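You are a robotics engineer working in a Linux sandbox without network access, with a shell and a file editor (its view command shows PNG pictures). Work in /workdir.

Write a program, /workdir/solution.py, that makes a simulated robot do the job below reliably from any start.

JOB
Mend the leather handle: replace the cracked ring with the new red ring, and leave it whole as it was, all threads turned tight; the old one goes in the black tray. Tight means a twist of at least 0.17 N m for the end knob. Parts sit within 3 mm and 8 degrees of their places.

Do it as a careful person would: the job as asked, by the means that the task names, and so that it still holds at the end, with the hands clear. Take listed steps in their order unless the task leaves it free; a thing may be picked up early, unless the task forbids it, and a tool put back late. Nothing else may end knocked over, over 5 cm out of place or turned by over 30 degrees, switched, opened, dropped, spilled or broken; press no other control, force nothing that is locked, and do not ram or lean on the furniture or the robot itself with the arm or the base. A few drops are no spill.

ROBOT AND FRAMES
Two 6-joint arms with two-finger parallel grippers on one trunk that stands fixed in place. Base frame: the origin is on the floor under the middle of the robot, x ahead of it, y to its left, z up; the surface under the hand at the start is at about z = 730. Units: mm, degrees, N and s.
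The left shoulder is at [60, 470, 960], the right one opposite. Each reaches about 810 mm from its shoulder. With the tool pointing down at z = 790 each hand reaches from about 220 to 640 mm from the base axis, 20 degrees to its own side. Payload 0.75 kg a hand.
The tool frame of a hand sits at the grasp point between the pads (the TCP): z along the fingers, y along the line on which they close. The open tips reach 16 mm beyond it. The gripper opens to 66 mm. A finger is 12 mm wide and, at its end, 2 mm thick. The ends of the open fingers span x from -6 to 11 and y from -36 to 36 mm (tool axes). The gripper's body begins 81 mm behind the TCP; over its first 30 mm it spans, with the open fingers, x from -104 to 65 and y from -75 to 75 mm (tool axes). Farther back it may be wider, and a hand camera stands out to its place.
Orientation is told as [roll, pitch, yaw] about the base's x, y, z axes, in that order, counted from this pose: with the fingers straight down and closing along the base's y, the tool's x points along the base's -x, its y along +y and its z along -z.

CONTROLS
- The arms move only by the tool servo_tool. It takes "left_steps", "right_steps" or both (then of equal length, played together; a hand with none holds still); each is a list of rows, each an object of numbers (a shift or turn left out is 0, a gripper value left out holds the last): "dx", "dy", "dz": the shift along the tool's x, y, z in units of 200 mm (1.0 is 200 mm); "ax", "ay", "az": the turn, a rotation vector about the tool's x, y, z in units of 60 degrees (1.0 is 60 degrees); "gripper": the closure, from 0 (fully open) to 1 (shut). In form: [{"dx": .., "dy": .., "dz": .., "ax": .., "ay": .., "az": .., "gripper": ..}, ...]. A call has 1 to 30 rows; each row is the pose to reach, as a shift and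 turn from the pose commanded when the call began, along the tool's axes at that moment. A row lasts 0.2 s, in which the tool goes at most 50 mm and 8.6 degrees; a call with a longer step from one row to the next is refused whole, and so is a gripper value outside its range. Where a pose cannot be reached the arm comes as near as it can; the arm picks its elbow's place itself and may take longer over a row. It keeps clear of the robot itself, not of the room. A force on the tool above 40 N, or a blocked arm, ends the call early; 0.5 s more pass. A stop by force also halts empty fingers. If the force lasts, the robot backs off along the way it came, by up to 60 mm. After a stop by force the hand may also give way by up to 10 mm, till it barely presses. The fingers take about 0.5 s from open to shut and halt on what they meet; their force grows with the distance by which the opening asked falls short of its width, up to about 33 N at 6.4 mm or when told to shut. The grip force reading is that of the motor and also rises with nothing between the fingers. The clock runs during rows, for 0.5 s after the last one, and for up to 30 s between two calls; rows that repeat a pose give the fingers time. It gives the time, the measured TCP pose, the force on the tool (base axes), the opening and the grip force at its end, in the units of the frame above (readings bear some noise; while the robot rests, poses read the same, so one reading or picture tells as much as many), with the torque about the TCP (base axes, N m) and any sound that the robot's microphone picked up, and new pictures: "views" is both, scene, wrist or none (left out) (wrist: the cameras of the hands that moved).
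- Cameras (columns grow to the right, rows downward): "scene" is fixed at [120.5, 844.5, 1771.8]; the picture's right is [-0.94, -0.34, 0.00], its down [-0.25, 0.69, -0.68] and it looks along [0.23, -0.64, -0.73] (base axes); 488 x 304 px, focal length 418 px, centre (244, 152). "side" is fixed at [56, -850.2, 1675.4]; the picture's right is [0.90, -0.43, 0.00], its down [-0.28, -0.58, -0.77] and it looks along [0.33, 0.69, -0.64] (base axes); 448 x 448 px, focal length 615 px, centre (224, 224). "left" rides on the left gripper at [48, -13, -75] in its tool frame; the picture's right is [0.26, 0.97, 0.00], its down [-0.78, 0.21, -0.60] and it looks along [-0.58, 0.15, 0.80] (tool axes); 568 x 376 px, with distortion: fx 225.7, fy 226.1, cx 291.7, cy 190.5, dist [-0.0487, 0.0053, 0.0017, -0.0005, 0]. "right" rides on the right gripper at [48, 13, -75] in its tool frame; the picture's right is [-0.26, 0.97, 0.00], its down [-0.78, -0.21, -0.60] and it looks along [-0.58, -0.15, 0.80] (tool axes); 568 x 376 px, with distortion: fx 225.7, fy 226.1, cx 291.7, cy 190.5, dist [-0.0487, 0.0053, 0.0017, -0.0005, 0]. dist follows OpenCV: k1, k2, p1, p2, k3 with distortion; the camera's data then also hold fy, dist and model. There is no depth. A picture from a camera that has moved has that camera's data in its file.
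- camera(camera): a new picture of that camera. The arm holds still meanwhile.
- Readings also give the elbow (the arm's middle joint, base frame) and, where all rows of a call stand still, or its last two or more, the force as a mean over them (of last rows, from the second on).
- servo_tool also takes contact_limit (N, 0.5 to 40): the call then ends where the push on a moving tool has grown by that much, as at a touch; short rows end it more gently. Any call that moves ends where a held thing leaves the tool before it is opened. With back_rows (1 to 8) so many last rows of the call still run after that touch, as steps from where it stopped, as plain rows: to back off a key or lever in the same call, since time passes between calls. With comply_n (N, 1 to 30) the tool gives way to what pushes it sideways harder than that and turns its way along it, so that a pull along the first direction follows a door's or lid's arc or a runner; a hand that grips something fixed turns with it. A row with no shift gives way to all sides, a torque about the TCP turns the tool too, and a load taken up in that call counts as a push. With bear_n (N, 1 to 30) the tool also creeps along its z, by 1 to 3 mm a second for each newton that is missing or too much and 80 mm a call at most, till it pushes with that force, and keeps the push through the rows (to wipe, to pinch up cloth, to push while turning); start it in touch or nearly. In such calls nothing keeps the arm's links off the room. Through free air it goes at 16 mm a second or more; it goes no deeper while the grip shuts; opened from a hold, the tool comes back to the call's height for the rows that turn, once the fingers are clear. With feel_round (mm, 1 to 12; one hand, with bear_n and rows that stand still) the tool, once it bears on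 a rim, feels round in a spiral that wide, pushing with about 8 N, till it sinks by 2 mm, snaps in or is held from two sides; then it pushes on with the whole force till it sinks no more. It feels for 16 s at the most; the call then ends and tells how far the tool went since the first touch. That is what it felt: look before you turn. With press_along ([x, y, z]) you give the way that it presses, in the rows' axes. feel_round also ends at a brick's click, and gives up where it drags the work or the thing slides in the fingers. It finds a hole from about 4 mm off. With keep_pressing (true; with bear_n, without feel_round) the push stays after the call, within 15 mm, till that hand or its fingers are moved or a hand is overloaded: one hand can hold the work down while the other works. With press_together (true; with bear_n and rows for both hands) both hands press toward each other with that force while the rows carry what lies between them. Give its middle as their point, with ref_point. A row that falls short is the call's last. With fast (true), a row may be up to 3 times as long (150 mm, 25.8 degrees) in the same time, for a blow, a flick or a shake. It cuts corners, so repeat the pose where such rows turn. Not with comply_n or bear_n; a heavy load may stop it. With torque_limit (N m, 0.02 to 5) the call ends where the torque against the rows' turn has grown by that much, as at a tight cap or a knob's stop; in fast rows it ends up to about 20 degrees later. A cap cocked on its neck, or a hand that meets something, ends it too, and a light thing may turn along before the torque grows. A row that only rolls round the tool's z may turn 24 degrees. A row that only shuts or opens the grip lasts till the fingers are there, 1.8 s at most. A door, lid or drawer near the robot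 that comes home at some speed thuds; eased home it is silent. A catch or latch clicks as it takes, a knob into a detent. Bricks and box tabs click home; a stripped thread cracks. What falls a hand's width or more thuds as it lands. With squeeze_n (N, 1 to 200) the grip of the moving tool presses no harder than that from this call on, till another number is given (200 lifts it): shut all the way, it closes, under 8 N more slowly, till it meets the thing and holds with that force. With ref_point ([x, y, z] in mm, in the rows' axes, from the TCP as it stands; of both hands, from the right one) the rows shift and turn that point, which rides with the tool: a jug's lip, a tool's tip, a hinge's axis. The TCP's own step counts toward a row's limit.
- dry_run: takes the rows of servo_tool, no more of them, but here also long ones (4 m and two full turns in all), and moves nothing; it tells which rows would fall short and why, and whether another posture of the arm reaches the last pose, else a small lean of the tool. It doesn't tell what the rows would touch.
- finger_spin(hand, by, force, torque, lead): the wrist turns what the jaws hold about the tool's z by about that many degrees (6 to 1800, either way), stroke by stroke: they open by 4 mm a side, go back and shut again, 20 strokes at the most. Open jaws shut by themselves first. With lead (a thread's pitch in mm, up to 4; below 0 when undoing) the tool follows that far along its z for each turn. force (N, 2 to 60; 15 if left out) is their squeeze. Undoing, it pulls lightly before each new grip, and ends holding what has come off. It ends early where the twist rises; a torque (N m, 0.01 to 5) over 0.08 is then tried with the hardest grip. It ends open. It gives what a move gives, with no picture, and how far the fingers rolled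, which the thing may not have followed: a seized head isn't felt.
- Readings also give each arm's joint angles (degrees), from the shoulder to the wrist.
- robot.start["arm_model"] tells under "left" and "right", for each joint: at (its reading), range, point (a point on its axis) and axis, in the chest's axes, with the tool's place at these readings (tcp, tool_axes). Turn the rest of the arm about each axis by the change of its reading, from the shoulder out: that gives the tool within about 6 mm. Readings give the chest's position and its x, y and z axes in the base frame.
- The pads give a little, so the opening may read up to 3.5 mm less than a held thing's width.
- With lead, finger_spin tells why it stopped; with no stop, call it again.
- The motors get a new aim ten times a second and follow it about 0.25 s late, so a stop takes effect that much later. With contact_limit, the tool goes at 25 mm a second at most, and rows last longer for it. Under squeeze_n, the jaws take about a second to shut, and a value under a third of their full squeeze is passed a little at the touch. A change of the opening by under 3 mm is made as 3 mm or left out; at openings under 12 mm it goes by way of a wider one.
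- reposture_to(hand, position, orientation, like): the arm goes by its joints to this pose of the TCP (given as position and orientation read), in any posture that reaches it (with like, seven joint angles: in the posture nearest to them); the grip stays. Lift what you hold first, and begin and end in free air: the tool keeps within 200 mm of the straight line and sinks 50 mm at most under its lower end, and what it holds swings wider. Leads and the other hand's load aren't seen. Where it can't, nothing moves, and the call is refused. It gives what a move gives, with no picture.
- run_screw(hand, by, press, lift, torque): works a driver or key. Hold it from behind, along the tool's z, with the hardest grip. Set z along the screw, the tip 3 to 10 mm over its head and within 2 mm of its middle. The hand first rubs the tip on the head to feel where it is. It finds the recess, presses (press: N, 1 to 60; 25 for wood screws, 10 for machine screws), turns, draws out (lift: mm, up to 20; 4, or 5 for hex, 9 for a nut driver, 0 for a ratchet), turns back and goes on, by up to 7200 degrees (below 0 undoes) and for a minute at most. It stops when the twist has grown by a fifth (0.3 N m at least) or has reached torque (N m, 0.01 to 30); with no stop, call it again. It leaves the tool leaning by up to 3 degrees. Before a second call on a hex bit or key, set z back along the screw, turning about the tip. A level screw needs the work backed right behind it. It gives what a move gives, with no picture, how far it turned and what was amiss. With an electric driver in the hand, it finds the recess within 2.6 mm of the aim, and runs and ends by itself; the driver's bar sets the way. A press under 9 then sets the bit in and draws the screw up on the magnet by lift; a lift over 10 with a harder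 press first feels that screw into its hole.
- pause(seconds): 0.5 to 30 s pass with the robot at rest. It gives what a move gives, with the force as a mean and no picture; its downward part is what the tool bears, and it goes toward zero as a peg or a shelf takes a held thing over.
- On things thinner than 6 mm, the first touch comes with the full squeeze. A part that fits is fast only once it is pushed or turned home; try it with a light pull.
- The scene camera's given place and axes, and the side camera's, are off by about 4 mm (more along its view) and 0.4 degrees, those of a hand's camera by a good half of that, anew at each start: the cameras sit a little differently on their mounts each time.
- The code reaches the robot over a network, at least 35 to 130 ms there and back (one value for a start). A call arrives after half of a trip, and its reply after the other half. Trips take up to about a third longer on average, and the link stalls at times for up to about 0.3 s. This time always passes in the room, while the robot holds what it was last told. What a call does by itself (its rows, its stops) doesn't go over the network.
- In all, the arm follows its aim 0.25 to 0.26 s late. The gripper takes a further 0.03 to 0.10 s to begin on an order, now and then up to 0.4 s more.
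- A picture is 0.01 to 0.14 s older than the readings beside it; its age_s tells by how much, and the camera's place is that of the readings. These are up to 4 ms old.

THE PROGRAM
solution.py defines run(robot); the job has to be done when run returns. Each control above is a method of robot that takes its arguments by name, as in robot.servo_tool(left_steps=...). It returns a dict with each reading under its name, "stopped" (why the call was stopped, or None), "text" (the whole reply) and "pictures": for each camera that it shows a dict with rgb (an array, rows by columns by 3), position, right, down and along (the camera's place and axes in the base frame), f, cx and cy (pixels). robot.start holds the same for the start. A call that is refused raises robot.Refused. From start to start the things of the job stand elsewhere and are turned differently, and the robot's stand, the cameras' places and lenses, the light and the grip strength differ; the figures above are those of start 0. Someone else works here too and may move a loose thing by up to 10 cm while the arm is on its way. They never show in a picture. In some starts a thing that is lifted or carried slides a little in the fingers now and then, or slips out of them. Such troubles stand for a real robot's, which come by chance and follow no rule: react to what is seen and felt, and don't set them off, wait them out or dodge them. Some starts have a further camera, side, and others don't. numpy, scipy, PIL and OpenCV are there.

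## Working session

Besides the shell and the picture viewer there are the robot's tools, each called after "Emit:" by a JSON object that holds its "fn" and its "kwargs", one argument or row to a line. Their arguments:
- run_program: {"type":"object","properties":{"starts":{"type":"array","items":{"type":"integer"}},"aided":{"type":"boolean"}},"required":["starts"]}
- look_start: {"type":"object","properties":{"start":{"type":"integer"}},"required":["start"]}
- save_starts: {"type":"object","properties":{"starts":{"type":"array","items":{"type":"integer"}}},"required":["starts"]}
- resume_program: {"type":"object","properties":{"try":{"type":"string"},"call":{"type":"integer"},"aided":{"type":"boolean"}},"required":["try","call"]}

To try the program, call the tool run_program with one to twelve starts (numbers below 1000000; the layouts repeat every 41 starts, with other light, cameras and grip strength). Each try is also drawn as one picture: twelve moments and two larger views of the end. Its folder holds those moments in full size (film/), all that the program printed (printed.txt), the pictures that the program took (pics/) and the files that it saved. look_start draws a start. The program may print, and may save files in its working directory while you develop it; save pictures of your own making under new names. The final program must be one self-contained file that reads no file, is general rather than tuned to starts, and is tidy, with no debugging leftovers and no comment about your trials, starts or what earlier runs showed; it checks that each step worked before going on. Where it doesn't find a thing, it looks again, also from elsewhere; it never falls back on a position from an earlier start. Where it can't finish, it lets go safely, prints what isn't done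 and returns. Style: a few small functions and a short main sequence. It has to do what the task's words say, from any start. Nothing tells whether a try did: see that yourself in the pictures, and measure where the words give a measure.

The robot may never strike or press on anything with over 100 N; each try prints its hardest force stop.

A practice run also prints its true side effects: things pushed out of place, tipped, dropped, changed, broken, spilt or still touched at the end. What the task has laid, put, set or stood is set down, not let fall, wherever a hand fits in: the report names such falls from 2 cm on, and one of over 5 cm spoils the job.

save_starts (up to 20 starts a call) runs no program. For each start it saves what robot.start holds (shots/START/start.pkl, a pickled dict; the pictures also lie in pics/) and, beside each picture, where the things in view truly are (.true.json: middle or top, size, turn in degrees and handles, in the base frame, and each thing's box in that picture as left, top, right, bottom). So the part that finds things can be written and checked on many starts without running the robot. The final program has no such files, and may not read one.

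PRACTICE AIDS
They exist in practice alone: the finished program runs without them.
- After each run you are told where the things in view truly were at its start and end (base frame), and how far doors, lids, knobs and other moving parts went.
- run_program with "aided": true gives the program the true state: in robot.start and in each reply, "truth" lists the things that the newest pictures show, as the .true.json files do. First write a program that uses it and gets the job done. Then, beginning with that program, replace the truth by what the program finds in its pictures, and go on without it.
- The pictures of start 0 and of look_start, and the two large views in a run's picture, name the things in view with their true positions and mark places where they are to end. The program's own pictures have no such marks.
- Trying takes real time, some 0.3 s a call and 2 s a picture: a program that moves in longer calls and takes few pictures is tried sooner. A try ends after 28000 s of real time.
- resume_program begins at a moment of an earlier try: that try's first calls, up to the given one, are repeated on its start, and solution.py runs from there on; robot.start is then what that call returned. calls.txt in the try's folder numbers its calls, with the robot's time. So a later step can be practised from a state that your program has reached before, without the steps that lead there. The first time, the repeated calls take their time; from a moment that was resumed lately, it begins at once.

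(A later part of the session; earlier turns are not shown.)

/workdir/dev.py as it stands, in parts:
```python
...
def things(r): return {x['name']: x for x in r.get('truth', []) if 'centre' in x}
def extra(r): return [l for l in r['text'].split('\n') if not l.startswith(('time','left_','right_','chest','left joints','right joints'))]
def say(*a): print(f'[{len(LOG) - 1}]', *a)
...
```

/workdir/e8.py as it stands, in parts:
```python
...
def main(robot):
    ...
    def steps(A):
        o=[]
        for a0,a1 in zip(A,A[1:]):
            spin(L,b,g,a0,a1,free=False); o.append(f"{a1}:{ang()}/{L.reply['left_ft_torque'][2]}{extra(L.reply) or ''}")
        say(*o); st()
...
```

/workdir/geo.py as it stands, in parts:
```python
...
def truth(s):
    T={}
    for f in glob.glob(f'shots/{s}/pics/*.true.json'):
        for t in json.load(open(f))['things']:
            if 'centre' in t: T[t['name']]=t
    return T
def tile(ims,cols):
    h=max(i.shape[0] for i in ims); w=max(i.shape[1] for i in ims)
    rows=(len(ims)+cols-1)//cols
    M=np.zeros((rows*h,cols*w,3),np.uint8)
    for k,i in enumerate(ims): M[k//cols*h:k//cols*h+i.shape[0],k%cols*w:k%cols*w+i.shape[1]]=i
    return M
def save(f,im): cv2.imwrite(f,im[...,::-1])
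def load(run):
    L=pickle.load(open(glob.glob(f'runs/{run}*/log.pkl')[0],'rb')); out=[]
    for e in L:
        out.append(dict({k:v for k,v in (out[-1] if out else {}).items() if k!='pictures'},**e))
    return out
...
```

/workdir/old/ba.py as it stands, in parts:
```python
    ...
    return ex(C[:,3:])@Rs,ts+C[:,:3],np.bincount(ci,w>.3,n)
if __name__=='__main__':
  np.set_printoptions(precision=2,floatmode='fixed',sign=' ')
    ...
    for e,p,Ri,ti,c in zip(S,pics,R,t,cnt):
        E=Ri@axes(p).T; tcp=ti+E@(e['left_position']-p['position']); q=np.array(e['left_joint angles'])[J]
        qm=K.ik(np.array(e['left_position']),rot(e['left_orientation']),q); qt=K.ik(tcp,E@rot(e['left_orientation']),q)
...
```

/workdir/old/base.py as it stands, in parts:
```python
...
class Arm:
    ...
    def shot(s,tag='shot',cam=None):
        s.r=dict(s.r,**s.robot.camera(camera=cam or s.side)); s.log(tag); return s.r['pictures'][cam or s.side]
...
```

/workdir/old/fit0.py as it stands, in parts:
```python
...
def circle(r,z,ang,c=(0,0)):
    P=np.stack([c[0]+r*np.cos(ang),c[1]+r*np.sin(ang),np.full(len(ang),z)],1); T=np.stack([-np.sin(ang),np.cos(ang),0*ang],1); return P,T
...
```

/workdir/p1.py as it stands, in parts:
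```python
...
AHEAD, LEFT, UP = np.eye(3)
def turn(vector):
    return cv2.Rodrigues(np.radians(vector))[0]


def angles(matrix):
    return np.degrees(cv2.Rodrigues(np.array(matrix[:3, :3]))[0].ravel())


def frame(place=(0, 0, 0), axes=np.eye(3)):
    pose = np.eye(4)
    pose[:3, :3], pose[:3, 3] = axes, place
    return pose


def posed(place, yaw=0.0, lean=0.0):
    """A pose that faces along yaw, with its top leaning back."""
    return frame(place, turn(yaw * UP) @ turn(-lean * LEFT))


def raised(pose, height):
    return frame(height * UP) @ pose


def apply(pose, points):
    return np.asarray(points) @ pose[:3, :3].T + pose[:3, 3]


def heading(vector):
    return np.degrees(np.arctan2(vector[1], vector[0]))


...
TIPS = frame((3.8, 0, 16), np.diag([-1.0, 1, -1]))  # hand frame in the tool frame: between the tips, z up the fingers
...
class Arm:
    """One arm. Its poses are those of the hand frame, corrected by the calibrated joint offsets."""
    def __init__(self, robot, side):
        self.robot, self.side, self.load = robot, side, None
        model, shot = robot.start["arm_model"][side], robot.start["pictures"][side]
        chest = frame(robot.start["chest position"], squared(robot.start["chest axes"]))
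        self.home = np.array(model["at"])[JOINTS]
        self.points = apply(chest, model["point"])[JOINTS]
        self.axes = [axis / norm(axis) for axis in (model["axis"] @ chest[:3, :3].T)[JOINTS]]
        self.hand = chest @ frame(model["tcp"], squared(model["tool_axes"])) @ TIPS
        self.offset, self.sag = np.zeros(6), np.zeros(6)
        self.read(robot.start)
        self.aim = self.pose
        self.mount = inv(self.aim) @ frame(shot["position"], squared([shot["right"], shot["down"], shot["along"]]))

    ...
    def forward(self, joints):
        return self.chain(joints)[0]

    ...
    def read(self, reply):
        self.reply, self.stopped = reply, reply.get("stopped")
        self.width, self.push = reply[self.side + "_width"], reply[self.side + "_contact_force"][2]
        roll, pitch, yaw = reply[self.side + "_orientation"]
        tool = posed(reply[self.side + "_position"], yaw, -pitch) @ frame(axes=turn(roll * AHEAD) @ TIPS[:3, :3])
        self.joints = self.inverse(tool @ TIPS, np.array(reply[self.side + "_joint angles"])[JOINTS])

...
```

```bash
cd /workdir && cat > p2.py <<'E'


# ---------------------------------------------------------------- shapes
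# A shape is a cloud of points that stands for its convex hull. A model lists (shape, shapes that may hide it).

def lathe(profile, centre=(0, 0), count=36):
    a = np.arange(count) * 2 * np.pi / count
    return np.vstack([np.c_[centre[0] + r * np.cos(a), centre[1] + r * np.sin(a), [z] * count] for r, z in profile])


def box(xs, ys, zs):
    return np.array([[x, y, z] for x in xs for y in ys for z in zs], float)


def disc(radius, height):
    return lathe([(radius - 0.9, 0), (radius, 0.9), (radius, height - 0.9), (radius - 0.9, height)])


def fingers(width, low, high, bulge=0.0):
    return [np.vstack([box((-5.3 - 0.205 * z, 4.5 + 0.346 * z), side * (width / 2 + np.array([0.092 * z, 2.1 + 0.414 * z + bulge])), [z])
                       for z in (low, high)]) for side in (-1, 1)]


TABLE, ROD_TOP = 730.0, 191.0
BASE = np.vstack([lathe([(1, 0), (2, 1), (2, 13.6), (0, 15.6)], corner, 12) for corner in box((-63, 63), (-48, 48), [0])])
DOME = lathe([(11.8, 1), (11.8, 11)] + [(10.9 * np.cos(a), 11 + 11 * np.sin(a)) for a in np.linspace(0.1, 1.5, 8)])
EYE = lathe([(6.64 + 2 * np.cos(a), 3.6 + 2 * np.sin(a)) for a in np.linspace(-1.5, 1.5, 7)], (23.9, 0))
NECK = box((9, 18), (-4, 4), (2, 6))
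STEM = lathe([(15, 40), (15, 170), (12.5, 181)])
ROD = lathe([(3, 100), (3, ROD_TOP - 2), (1.8, ROD_TOP)])
SCREW = box((-24, 24), (40, 54), (20, 36))
HEAD = [(DOME + 180 * UP, [EYE + 172 * UP, STEM]), (EYE + 172 * UP, [DOME + 180 * UP, STEM])]
FOOT = [(BASE, [DOME + 180 * UP, EYE + 172 * UP, STEM, SCREW])]


# ---------------------------------------------------------------- sight

CELL = 2.0
GRID = np.stack(np.meshgrid(np.arange(180, 800, CELL), np.arange(-520, 820, CELL), [TABLE], indexing="ij"), -1)[:, :, 0]


class View:
    """A picture of a hand camera."""

    def __init__(self, arm, shot):
        self.arm, self.joints, self.width = arm, arm.joints, arm.width
        self.lens = np.array([[shot["f"], 0, shot["cx"]], [0, shot["fy"], shot["cy"]], [0, 0, 1]])
        self.rgb = cv2.GaussianBlur(cv2.undistort(np.float32(shot["rgb"]), self.lens, np.array(shot["dist"])), (0, 0), 0.6)
        self.blind = self.mask(fingers(self.width + 1, 0, 40) + fingers(self.width, 35, 70, 12), self.hand)
        self.blind |= np.pad(np.zeros(np.subtract(self.blind.shape, 8), bool), 4, constant_values=True)
        tone = cv2.GaussianBlur(np.log(self.rgb + 40), (0, 0), 0.7)
        slope = (cv2.Sobel(tone, -1, 1, 0) + 1j * cv2.Sobel(tone, -1, 0, 1)) / 8
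        self.grain = (slope ** 2).sum(2) / ((np.abs(slope) ** 2).sum(2) + 0.03 ** 2) * ~self.blind

    @property
    def hand(self):
        return self.arm.forward(self.joints + self.arm.offset)

    @property
    def camera(self):
        return self.hand @ self.arm.mount

    def project(self, points, pose=np.eye(4)):
        rays = apply(inv(self.camera) @ pose, points) @ self.lens.T
        return rays[..., :2] / np.maximum(rays[..., 2:], 1)

    def mask(self, shapes, pose):
        mask = np.zeros(self.rgb.shape[:2], np.uint8)
        for shape in shapes:
            cv2.fillConvexPoly(mask, cv2.convexHull(np.int32(self.project(shape, pose).round())), 1)
        return cv2.dilate(mask, np.ones((5, 5))) > 0

    def sample(self, image, pixels):
        return cv2.remap(np.float32(image), np.float32(pixels), None, cv2.INTER_LINEAR, borderMode=cv2.BORDER_REPLICATE)

    def chart(self):
        """The table from above: log colour relative to bare table, NaN where it is not seen."""
        pixels = self.project(GRID + 9 * UP)
        colour = np.log(self.sample(self.rgb, pixels) + 8)
        colour[self.sample(self.blind, pixels) > 0] = np.nan
        near = norm((GRID - apply(self.hand, 60 * AHEAD))[..., :2], axis=2) < 220
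        return colour - np.nanpercentile(colour[near], 60, axis=0)

    def outline(self, model, pose):
        """Points of the model that lie on its outline, and the outline's normals in the picture."""
        points, normals = [], []
        for shape, covers in model:
            pixels = self.project(shape, pose)
            a = cv2.convexHull(np.float32(pixels), returnPoints=False)[:, 0]
            b = np.roll(a, -1)
            sides = pixels[b] - pixels[a]
            run = np.r_[0, np.cumsum(norm(sides, axis=1))]
            share, side = np.modf(np.interp(np.arange(0, run[-1] - 1, 2.0), run, np.arange(len(run))))
            side, share = side.astype(int), share[:, None]
            spots = shape[a[side]] * (1 - share) + shape[b[side]] * share
            free = self.sample(self.mask(covers, pose), self.project(spots[None], pose))[0] == 0
            points.append(spots[free])
            normals.append((sides[side] / np.diff(run)[side, None] @ [[0, -1], [1, 0]])[free])
        return np.vstack(points), np.vstack(normals)

    def match(self, model, pose, span=0):
        """Slide the model's outline by up to span pixels; give how well it fits (up to 1) and the pose moved there."""
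        points, normals = self.outline(model, pose)
        pixels, size = np.int32(self.project(points, pose).round()), 2 * span + 1
        grain, clear = np.pad(self.grain, span), np.pad(~self.blind, span)
        total, count = np.zeros((2, size, size))
        for (u, v), (nu, nv) in zip(pixels, normals):
            if 0 <= u < self.blind.shape[1] and 0 <= v < self.blind.shape[0]:
                total += (grain[v:v + size, u:u + size] * complex(nu, -nv) ** 2).real
                count += clear[v:v + size, u:u + size]
        _, score, _, best = cv2.minMaxLoc(total / np.maximum(count, 0.6 * len(points) + 1))
        middle, camera = apply(pose, model[0][0].mean(0)), self.camera
        ray = camera[:3, :3] @ inv(self.lens) @ [*(self.project(middle) + best - span), 1]
        return score, frame(camera[:3, 3] + ray * (middle[2] - camera[2, 3]) / ray[2] - middle) @ pose

    def edges(self, model, pose, reach):
        """Outline points, their weighted normals and the strongest edge within reach pixels of each."""
        points, normals = self.outline(model, pose)
        spots, offsets = self.project(points, pose), np.arange(-reach - 2, reach + 2.01, 0.5)
        lines, along = spots[:, None] + normals[:, None] * offsets[:, None], normals[:, None] @ [[0, 1], [-1, 0]]
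        profile = sum(self.sample(self.rgb, lines + k * along) for k in (-1, 0, 1))
        contrast = norm(gaussian_filter1d(profile, 1.5, axis=1, order=1), axis=2)
        best = np.argmax(contrast[:, 3:-3], 1) + 3
        low, peak, high = (contrast[np.arange(len(best)), best + k] for k in (-1, 0, 1))
        shift = offsets[best] + 0.5 * np.clip(0.5 * (low - high) / np.minimum(low - 2 * peak + high, -1e-9), -1, 1)
        weight = (self.sample(self.blind, spots[None])[0] == 0) * np.clip(peak / (np.percentile(peak, 60) + 1e-6), 0, 1)
        return points, normals * weight[:, None], spots + normals * shift[:, None]

    def fit(self, model, pose, about, spread, reaches=(3, 2, 1.5), start=None):
        """Refine a pose on the edges. spread: how far it may plausibly shift and turn in the frame `about`."""
        def moved(x):
            return about @ frame(x[:3], turn(x[3:])) @ inv(about) @ pose

        def misfit(x):
            return np.r_[((self.project(points, moved(x)) - found) * normals).sum(1), 0.6 * x / spread]

        first = inv(about) @ (pose if start is None else start) @ inv(pose) @ about
        x = np.r_[first[:3, 3], angles(first)]
        for reach in reaches:
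            points, normals, found = self.edges(model, moved(x), reach)
            for _ in range(3):
                miss = misfit(x)
                slope = np.array([misfit(x + 0.01 * e) - miss for e in np.eye(6)]) / 0.01
                trust = np.r_[1 / (1 + (4 * miss[:-6] / reach) ** 2), np.ones(6)]
                x = x - np.linalg.solve(slope * trust @ slope.T, slope * trust @ miss)
        return moved(x)


def calibrate_mount(view):
    """Find where the camera sits on the hand from the fingertips in its picture."""
    arm, hand = view.arm, view.hand
    roots = fingers(view.width, 35, 70, 12)
    blind, view.blind = view.blind, view.mask(roots, hand)
    model = [(tip, []) for tip in fingers(view.width, 0, 40)]
    seen = view.fit(model, hand, hand, [6, 6, 6, 0.01, 0.01, 0.01], (14, 10, 6, 4, 3, 2))
    arm.mount, view.blind = inv(seen) @ view.camera, blind


def sight_handle(view, guess, span=50):
    """The pose of the whole handle in its vice as one picture shows it, and how well it fits."""
    about, spread = raised(guess, 190), np.array([8, 8, 8, 3, 3, 3.0])
    marks = np.outer([8, 190], UP)
    pixels = [view.project(mark, view.match(model, guess, span)[1]) for mark, model in zip(marks, (FOOT, HEAD))]

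    def moved(x):
        return about @ frame(x[:3], turn(x[3:])) @ inv(about) @ guess

    x = least_squares(lambda x: np.r_[(view.project(marks, moved(x)) - pixels).ravel(), x / spread], np.zeros(6)).x
    pose = view.fit(FOOT + HEAD, guess, about, 2 * spread, (5, 4, 3, 2, 1.5), moved(x))
    return min(view.match(model, pose)[0] for model in (FOOT, HEAD)), pose


class Part:
    """A piece of the handle. Its frame has its origin in the middle of its underside."""

    def __init__(self, name, seat, tint, radius=13.0, height=14.0, hold=7.0):
        self.name, self.seat, self.tint, self.radius, self.height, self.hold = name, seat, tint, radius, height, hold
        self.pose = self.held = None
        self.body = DOME if name == "knob" else disc(radius, height)
        self.model = [(self.body, [NECK] if name == "lug" else [])]
        if name != "knob":
            self.model += 2 * [(lathe([(3.9, height)]), [])]
        if name == "lug":
            self.model += [(EYE, [self.body, NECK])]
E
cat > tl.py <<'E'
import sys,pickle,glob,numpy as np,cv2,os
exec(''.join(open(f).read() for f in ('p1.py','p2.py','p3.py') if os.path.exists(f)))
from geo import tile,save,truth
np.set_printoptions(precision=1,suppress=True,linewidth=220)
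def load(run):
    f=open(glob.glob(f'runs/{run}/log.pkl')[0] if glob.glob(f'runs/{run}/log.pkl') else glob.glob(f'runs/{run}*/log.pkl')[0],'rb'); L=[]
    try:
        while 1: L.append(pickle.load(f))
    except Exception: pass
    return L[0] if isinstance(L[0],list) else L
class Fake:
    def __init__(s,L): s.start=L[0]
def extra(r): return [l for l in r['text'].split('\n') if not l.startswith(('time','left_','right_','chest','left joints','right joints'))]
def view(L,i):
    e=L[i]; side=list(e['pictures'])[0]; a=Arm(Fake(L),side)
    a.read(next(x for x in L[i::-1] if side+'_position' in x))
    if 'offset' in e:
        a.offset=e['offset']; a.mount=e['mount'] if 'sag' in e else inv(TIPS)@e['mount']
    return View(a,e['pictures'][side])
def draw(v,items=(),crop=(150,0,430,230),s=2,text=''):
    im=cv2.resize(np.uint8(np.clip(v.rgb*np.where(v.blind,1.0,1)[...,None],0,255))[crop[1]:crop[3],crop[0]:crop[2]],None,fx=s,fy=s,interpolation=cv2.INTER_CUBIC)
    for model,pose in items:
        for u in (v.project(v.outline(model,pose)[0],pose)-crop[:2]+.5)*s-.5: cv2.circle(im,tuple(np.int32(u*16)),8,(0,255,255),-1,cv2.LINE_AA,4)
    im=im[::-1,::-1].copy(); cv2.putText(im,text,(3,14),0,.5,(255,255,0)); return im
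def show(L,idx,crop=(150,0,430,230),s=2,cols=3,f='v/a.png'):
    save(f,tile([draw(view(L,i),(),crop,s,f"{i} {L[i]['where'][5:30]}") for i in idx],cols))
if __name__=='__main__':
    L=load(sys.argv[1]); A={s:Arm(Fake(L),s) for s in('left','right')}
    if sys.argv[2]=='show':
        idx=[i for i,e in enumerate(L) if i and e['pictures']]; show(L,eval(sys.argv[3]),*eval(sys.argv[4]) if len(sys.argv)>4 else [])
        sys.exit()
    for i in range(int(sys.argv[2]),min(len(L),int(sys.argv[3])+1)):
        e=L[i]
        if 'left_position' not in e: print(i,e['where'][:30]); continue
        s=e.get('side','left'); a=A[s]; a.read(e); a.offset=e.get('offset',a.offset); o=[]
        if 'goal' in e: o=['err',(a.pose-a.forward(e['goal']))[:3,3]]
        print(i,s[0],int(e['time']),e['where'].replace('send<','').replace('play<','')[:22],a.pose[:3,3],round(heading(a.pose[:3,0])),*o,'F',np.round(e[s+'_contact_force']).astype(int),e[s+'_ft_torque'][2],'w',a.width,*[x[:70] for x in extra(e)])
E
cat > t1.py <<'E'
from tl import *
import time
L=load('009')
P=dict(knob=Part('knob',180,0,11.8,22),lug=Part('lug',172,0,12,8),ferrule=Part('ferrule',162,0,13.8,10),ring=Part('ring',0,0))
ims=[]
# mount
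v=view(L,4); v.arm.mount=Arm(Fake(L),'left').mount; m=v.arm.mount.copy(); calibrate_mount(v); print((v.arm.mount-m)[:3,3])
im=draw(v,(),(0,0,568,376),1); im[v.blind[::-1,::-1]]//=2; 
vice=posed([355.8,107.5,730.1],-90)
for i in (4,6,8,11,13):
    v=view(L,i); v.arm.offset=L[100]['offset']; v.arm.mount=view(L,102).arm.mount; t=time.time(); s,p=sight_handle(v,frame([8,-9,4])@vice); print(i,round(s,2),apply(inv(vice)@p,190*UP),angles(inv(vice)@p),time.time()-t)
for i,n,xy in [(95,'knob',(430,560)),(117,'lug',(370,560)),(165,'ferrule',(370,500)),(214,'ring',(365,275)),(238,'ring',(305,265))]:
    v=view(L,i); p=P[n]; t=time.time(); s,q=v.match(p.model,posed([*xy,730],20),30)
    f=v.fit(p.model,q,raised(q,p.height/2),[10,10,10,1,1,10]); print(i,n,round(s,2),round(v.match(p.model,f)[0],2),f[:3,3],angles(f),time.time()-t)
    ims.append(draw(v,[(p.model,f)],(230,70,350,190),3))
for i,n,h in [(88,'knob',4),(110,'lug',2),(157,'ferrule',-11),(206,'ring',4),(231,'ring',4),(253,'ring',6.5)]:
    v=view(L,i); p=P[n]; 
    if i==157: h=0
    g=v.hand@frame(-h*UP); s,q=v.match(p.model,g,15)
    f=v.fit(p.model,g,v.hand@frame(3*UP),[4,1,3,1,4,10],start=q); r=inv(v.hand)@f; print(i,n,round(s,2),round(v.match(p.model,f)[0],2),r[:3,3],angles(r))
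    top={88:180,110:172,157:162,206:120,231:106,253:92}[i]
    rod=[(lathe([(3,top),(3,189),(1.8,191)]),[lathe([(3,top)])])]
    s,q=v.match(rod,vice,6); f2=v.fit(rod*3+FOOT,vice,raised(vice,190),[2,2,1,.5,.5,1]); print('   rod',round(s,2),(q-vice)[:3,3],apply(f2,190*UP)-apply(vice,190*UP),angles(f2@inv(vice)))
    ims.append(draw(v,[(p.model,f),(rod+FOOT,f2)],(230,70,350,210),3))
save('v/a.png',tile(ims,4))
E
rm -f v/a.png; python3 t1.py
```

```text
[ 3.6  0.9 -3.3]
4 0.7 [ -0.5  -0.2 190.6] [ 0.  -0.1  0.9] 0.05836915969848633
6 0.75 [ -0.    0.1 189.8] [-0.  -0.1  0.8] 0.04845595359802246
8 0.78 [  0.8  -0.2 190.2] [0.2 0.1 0.6] 0.04984903335571289
11 0.7 [  0.1   0.7 189.2] [-0.4  0.4  0.7] 0.04968738555908203
13 0.73 [ -0.6  -0.5 189.6] [ 0.2 -0.3  0.7] 0.05043840408325195
95 knob 0.84 0.84 [430.5 559.1 729.5] [ 0.2 -0.2 20.7] 0.014684438705444336
117 lug 0.8 0.76 [375.5 557.9 721.1] [-0.8  0.2 23.5] 0.023044824600219727
165 ferrule 0.51 0.49 [372.  495.8 725.7] [ 0.1  0.8 23.8] 0.019071578979492188
214 ring 0.93 0.93 [365.2 271.2 726.3] [-0.2  0.7 19.5] 0.01961803436279297
238 ring 0.72 0.79 [307.4 264.1 722.5] [ 0.5  1.2 17.9] 0.0183258056640625
88 knob 0.8 0.76 [-0.7 -0.  -4.5] [-0.6  1.8  3.3]
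   rod 0.96 [0.3 0.4 0. ] [ 0.2  0.1 -0.4] [0.1 0.1 1.1]
110 lug 0.78 0.77 [ 1.6  0.5 -6.1] [ 0.2 -4.9 -0.1]
   rod 0.81 [0.8 0.6 0. ] [ 0.5  0.6 -0.3] [0.3 0.3 1.5]
157 ferrule 0.59 0.71 [ 0.9  0.7 -5.5] [-0.   3.8 -3.4]
   rod 0.87 [-0.  0.  0.] [-0.2  0.4  0. ] [0. 0. 1.]
206 ring 0.54 0.54 [ 1.1  0.4 -9.1] [-0.1  1.4 -1.4]
   rod 0.58 [-0.4  0.3  0. ] [ 1.1 -0.3 -0.1] [0.2 0.5 1. ]
231 ring 0.71 0.77 [ 0.2  0.3 -8.8] [ 0.2  1.5 -0.5]
   rod 0.68 [0.3 0.4 0. ] [ 1.1  0.4 -0.2] [0.2 0.5 1.1]
253 ring 0.66 0.66 [  0.8   0.3 -11. ] [ 0.3 -0.1  2.6]
   rod 0.73 [-0.4  0.3  0. ] [ 1.1 -0.1 -0.2] [0.2 0.6 1.1]
```

View /workdir/v/a.png

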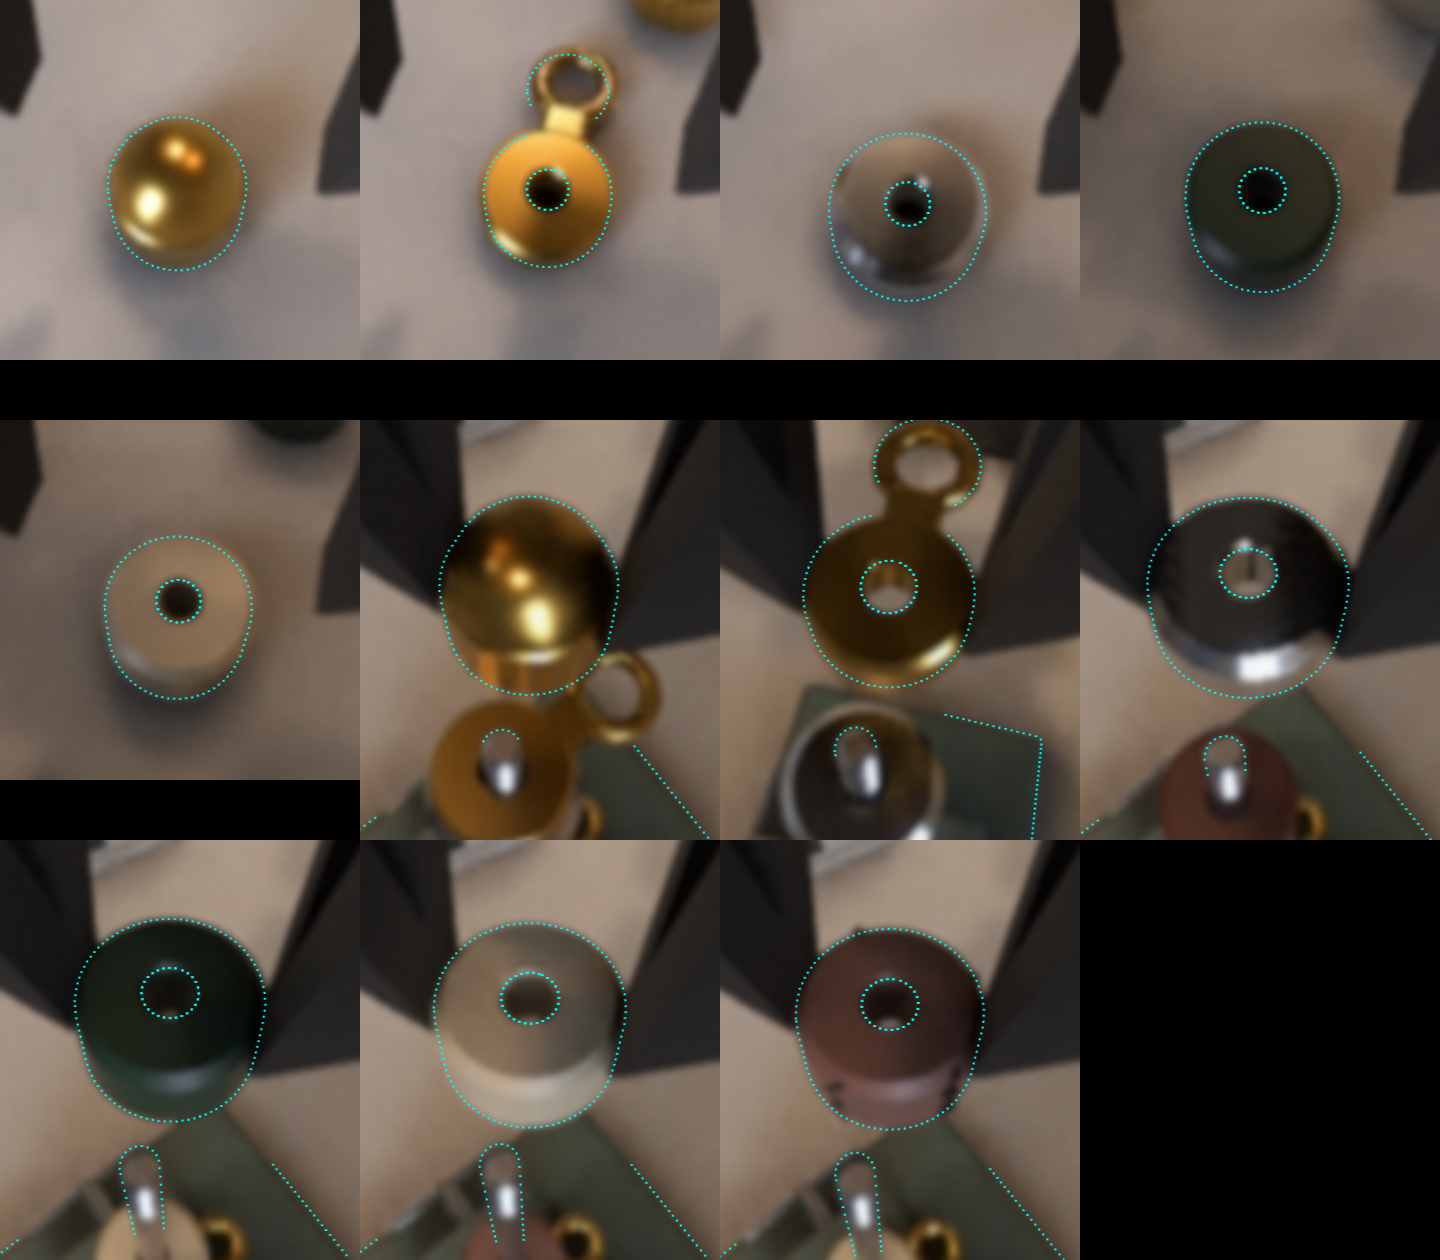

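```bash
cd /workdir && cat > t2.py <<'E'
from tl import *
np.set_printoptions(precision=2)
L=load('009')
def prof(R,c,H): return lathe([(R-c,0),(R-.3*c,.3*c),(R,c),(R,H-c),(R-.3*c,H-.3*c),(R-c,H)])
def mod(n,p):
    H=dict(ring=14,ferrule=10,lug=8)[n]; b=prof(p[0],p[1],H)
    m=[(b,[NECK] if n=='lug' else []),(lathe([(p[2],H)]),[])]
    if n=='lug': m+=[(lathe([(p[4]+2*np.cos(a),p[6]+2*np.sin(a)) for a in np.linspace(-1.5,1.5,7)],(p[3],0)),[b,NECK]),(lathe([(p[5],p[6])],(p[3],0)),[])]
    return m
D=dict(ring=([13,1.5,3.8],[(214,(365,272),0),(238,(305,265),0),(188,(432,268),14),(206,None,4.1),(231,None,4.8),(253,None,6.5)][:2]+[(206,None,4.1),(231,None,4.8),(253,None,6.5)]),
 ferrule=([13.6,1.5,3.8],[(165,(371,496),0),(157,None,1)]),lug=([11.8,1.5,3.7,23.9,6.6,4.6,4],[(117,(372,557),0),(110,None,1.5)]))
ims=[]
for n,(p0,vs) in D.items():
    V=[view(L,i) for i,_,_ in vs]
    for v in V: v.blind&=False
    G=[v.match(mod(n,p0),posed([*xy,730+h],20) if xy else v.hand@frame(-h*UP),15)[1] for v,(i,xy,h) in zip(V,vs)]
    p=np.array(p0,float)
    for it in range(5):
        G=[v.fit(mod(n,p),g,g,[5,5,.2,.2,.2,5],(2,1.5)) for v,g in zip(V,G)]
        E=[[v.edges([s],g,1.5) for s in mod(n,p)] for v,g in zip(V,G)]
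        def res(q):
            o=[(q-p0)*1.]
            for v,g,es in zip(V,G,E):
                for (s,_),(pts,nr,fd) in zip(mod(n,q),es): o.append((v.project(s,g)@nr.T).max(0)-(fd*nr).sum(1))
            return np.concatenate(o)
        p=least_squares(res,p,loss='cauchy',f_scale=.4,diff_step=1e-3).x
    print(n,p,np.std(res(p)))
    ims+=[draw(v,[(mod(n,p),g)],(240,85,340,215),4) for v,g in zip(V,G)][:3]
save('v/a.png',tile(ims,4))
E
rm -f v/a.png; python3 t2.py; python3 - <<'E'
import sys; sys.path.insert(0,'/workdir')
import os; os.chdir('/workdir')
from geo import *
for n,t in truth(13).items(): print(n,t['size'],t['foot_top_z'],t['centre'])
E
```

```text
ring [12.52  1.58  3.36] 0.6173336246501879
ferrule [14.52  5.02  3.52] 1.0917384935805055
lug [11.1   0.3   3.58 23.8   6.47  4.77  4.16] 0.7658065653708884
handle vice [130.0, 102.0, 191.0] [730.0, 921.0] [360.0, 105.0, 825.0]
brown ring [26.0, 25.0, 14.0] [878.0, 892.0] [359.0, 105.0, 885.0]
cream ring [26.0, 25.0, 14.0] [864.0, 878.0] [359.0, 105.0, 871.0]
red ring [26.0, 25.0, 14.0] [734.0, 748.0] [347.0, 381.0, 741.0]
green ring [26.0, 25.0, 14.0] [850.0, 864.0] [359.0, 105.0, 857.0]
ferrule [28.0, 26.0, 10.0] [892.0, 902.0] [359.0, 105.0, 897.0]
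strap lug [45.0, 23.0, 8.0] [902.0, 910.0] [359.0, 94.0, 906.0]
end knob [23.0, 22.0, 22.0] [910.0, 932.0] [359.0, 105.0, 921.0]
cracked ring [26.0, 25.0, 14.0] [822.0, 836.0] [359.0, 105.0, 829.0]
black tray [120.0, 100.0, 14.0] [730.0, 744.0] [360.0, -165.0, 737.0]
spares tray [120.0, 100.0, 14.0] [730.0, 744.0] [347.0, 381.0, 737.0]
```

View /workdir/v/a.png

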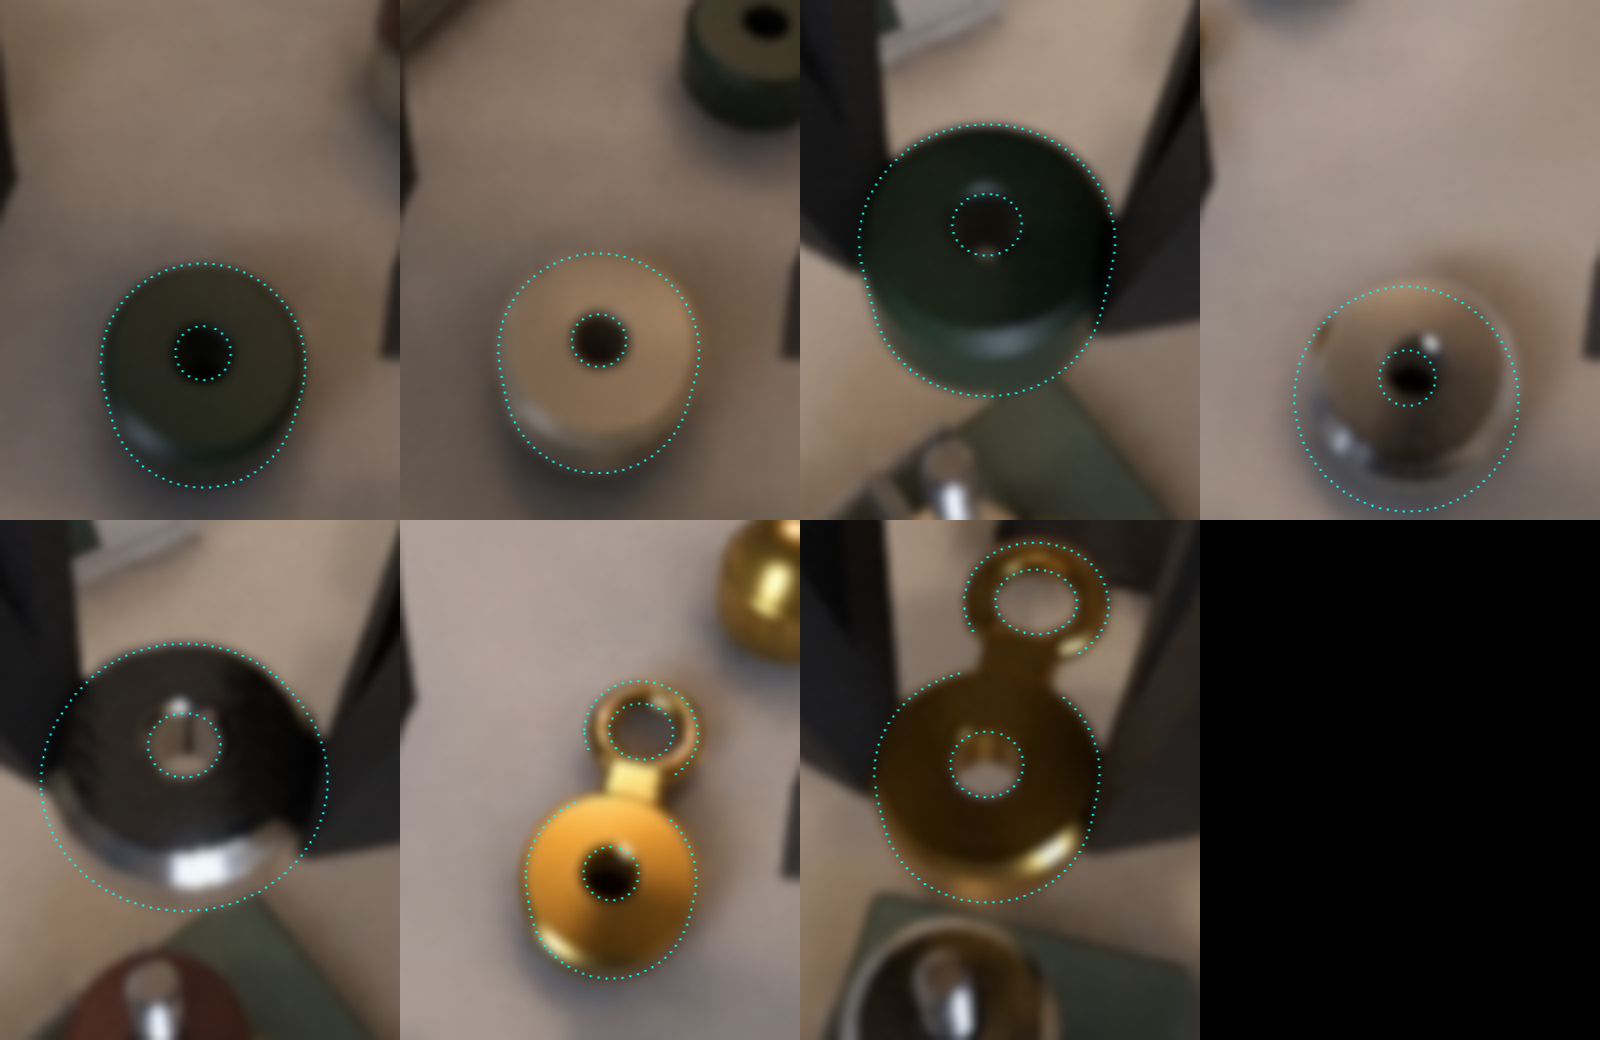

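```bash
cd /workdir && rm -f v/a.png; python3 tl.py 009 show '[84,111,134,158]' '((255,135,325,225),6,4)'; cp v/a.png v/b.png; python3 tl.py 009 show '[240,254,167,216]' '((0,0,568,376),1.6,2)'
```

```text
(no output)
```

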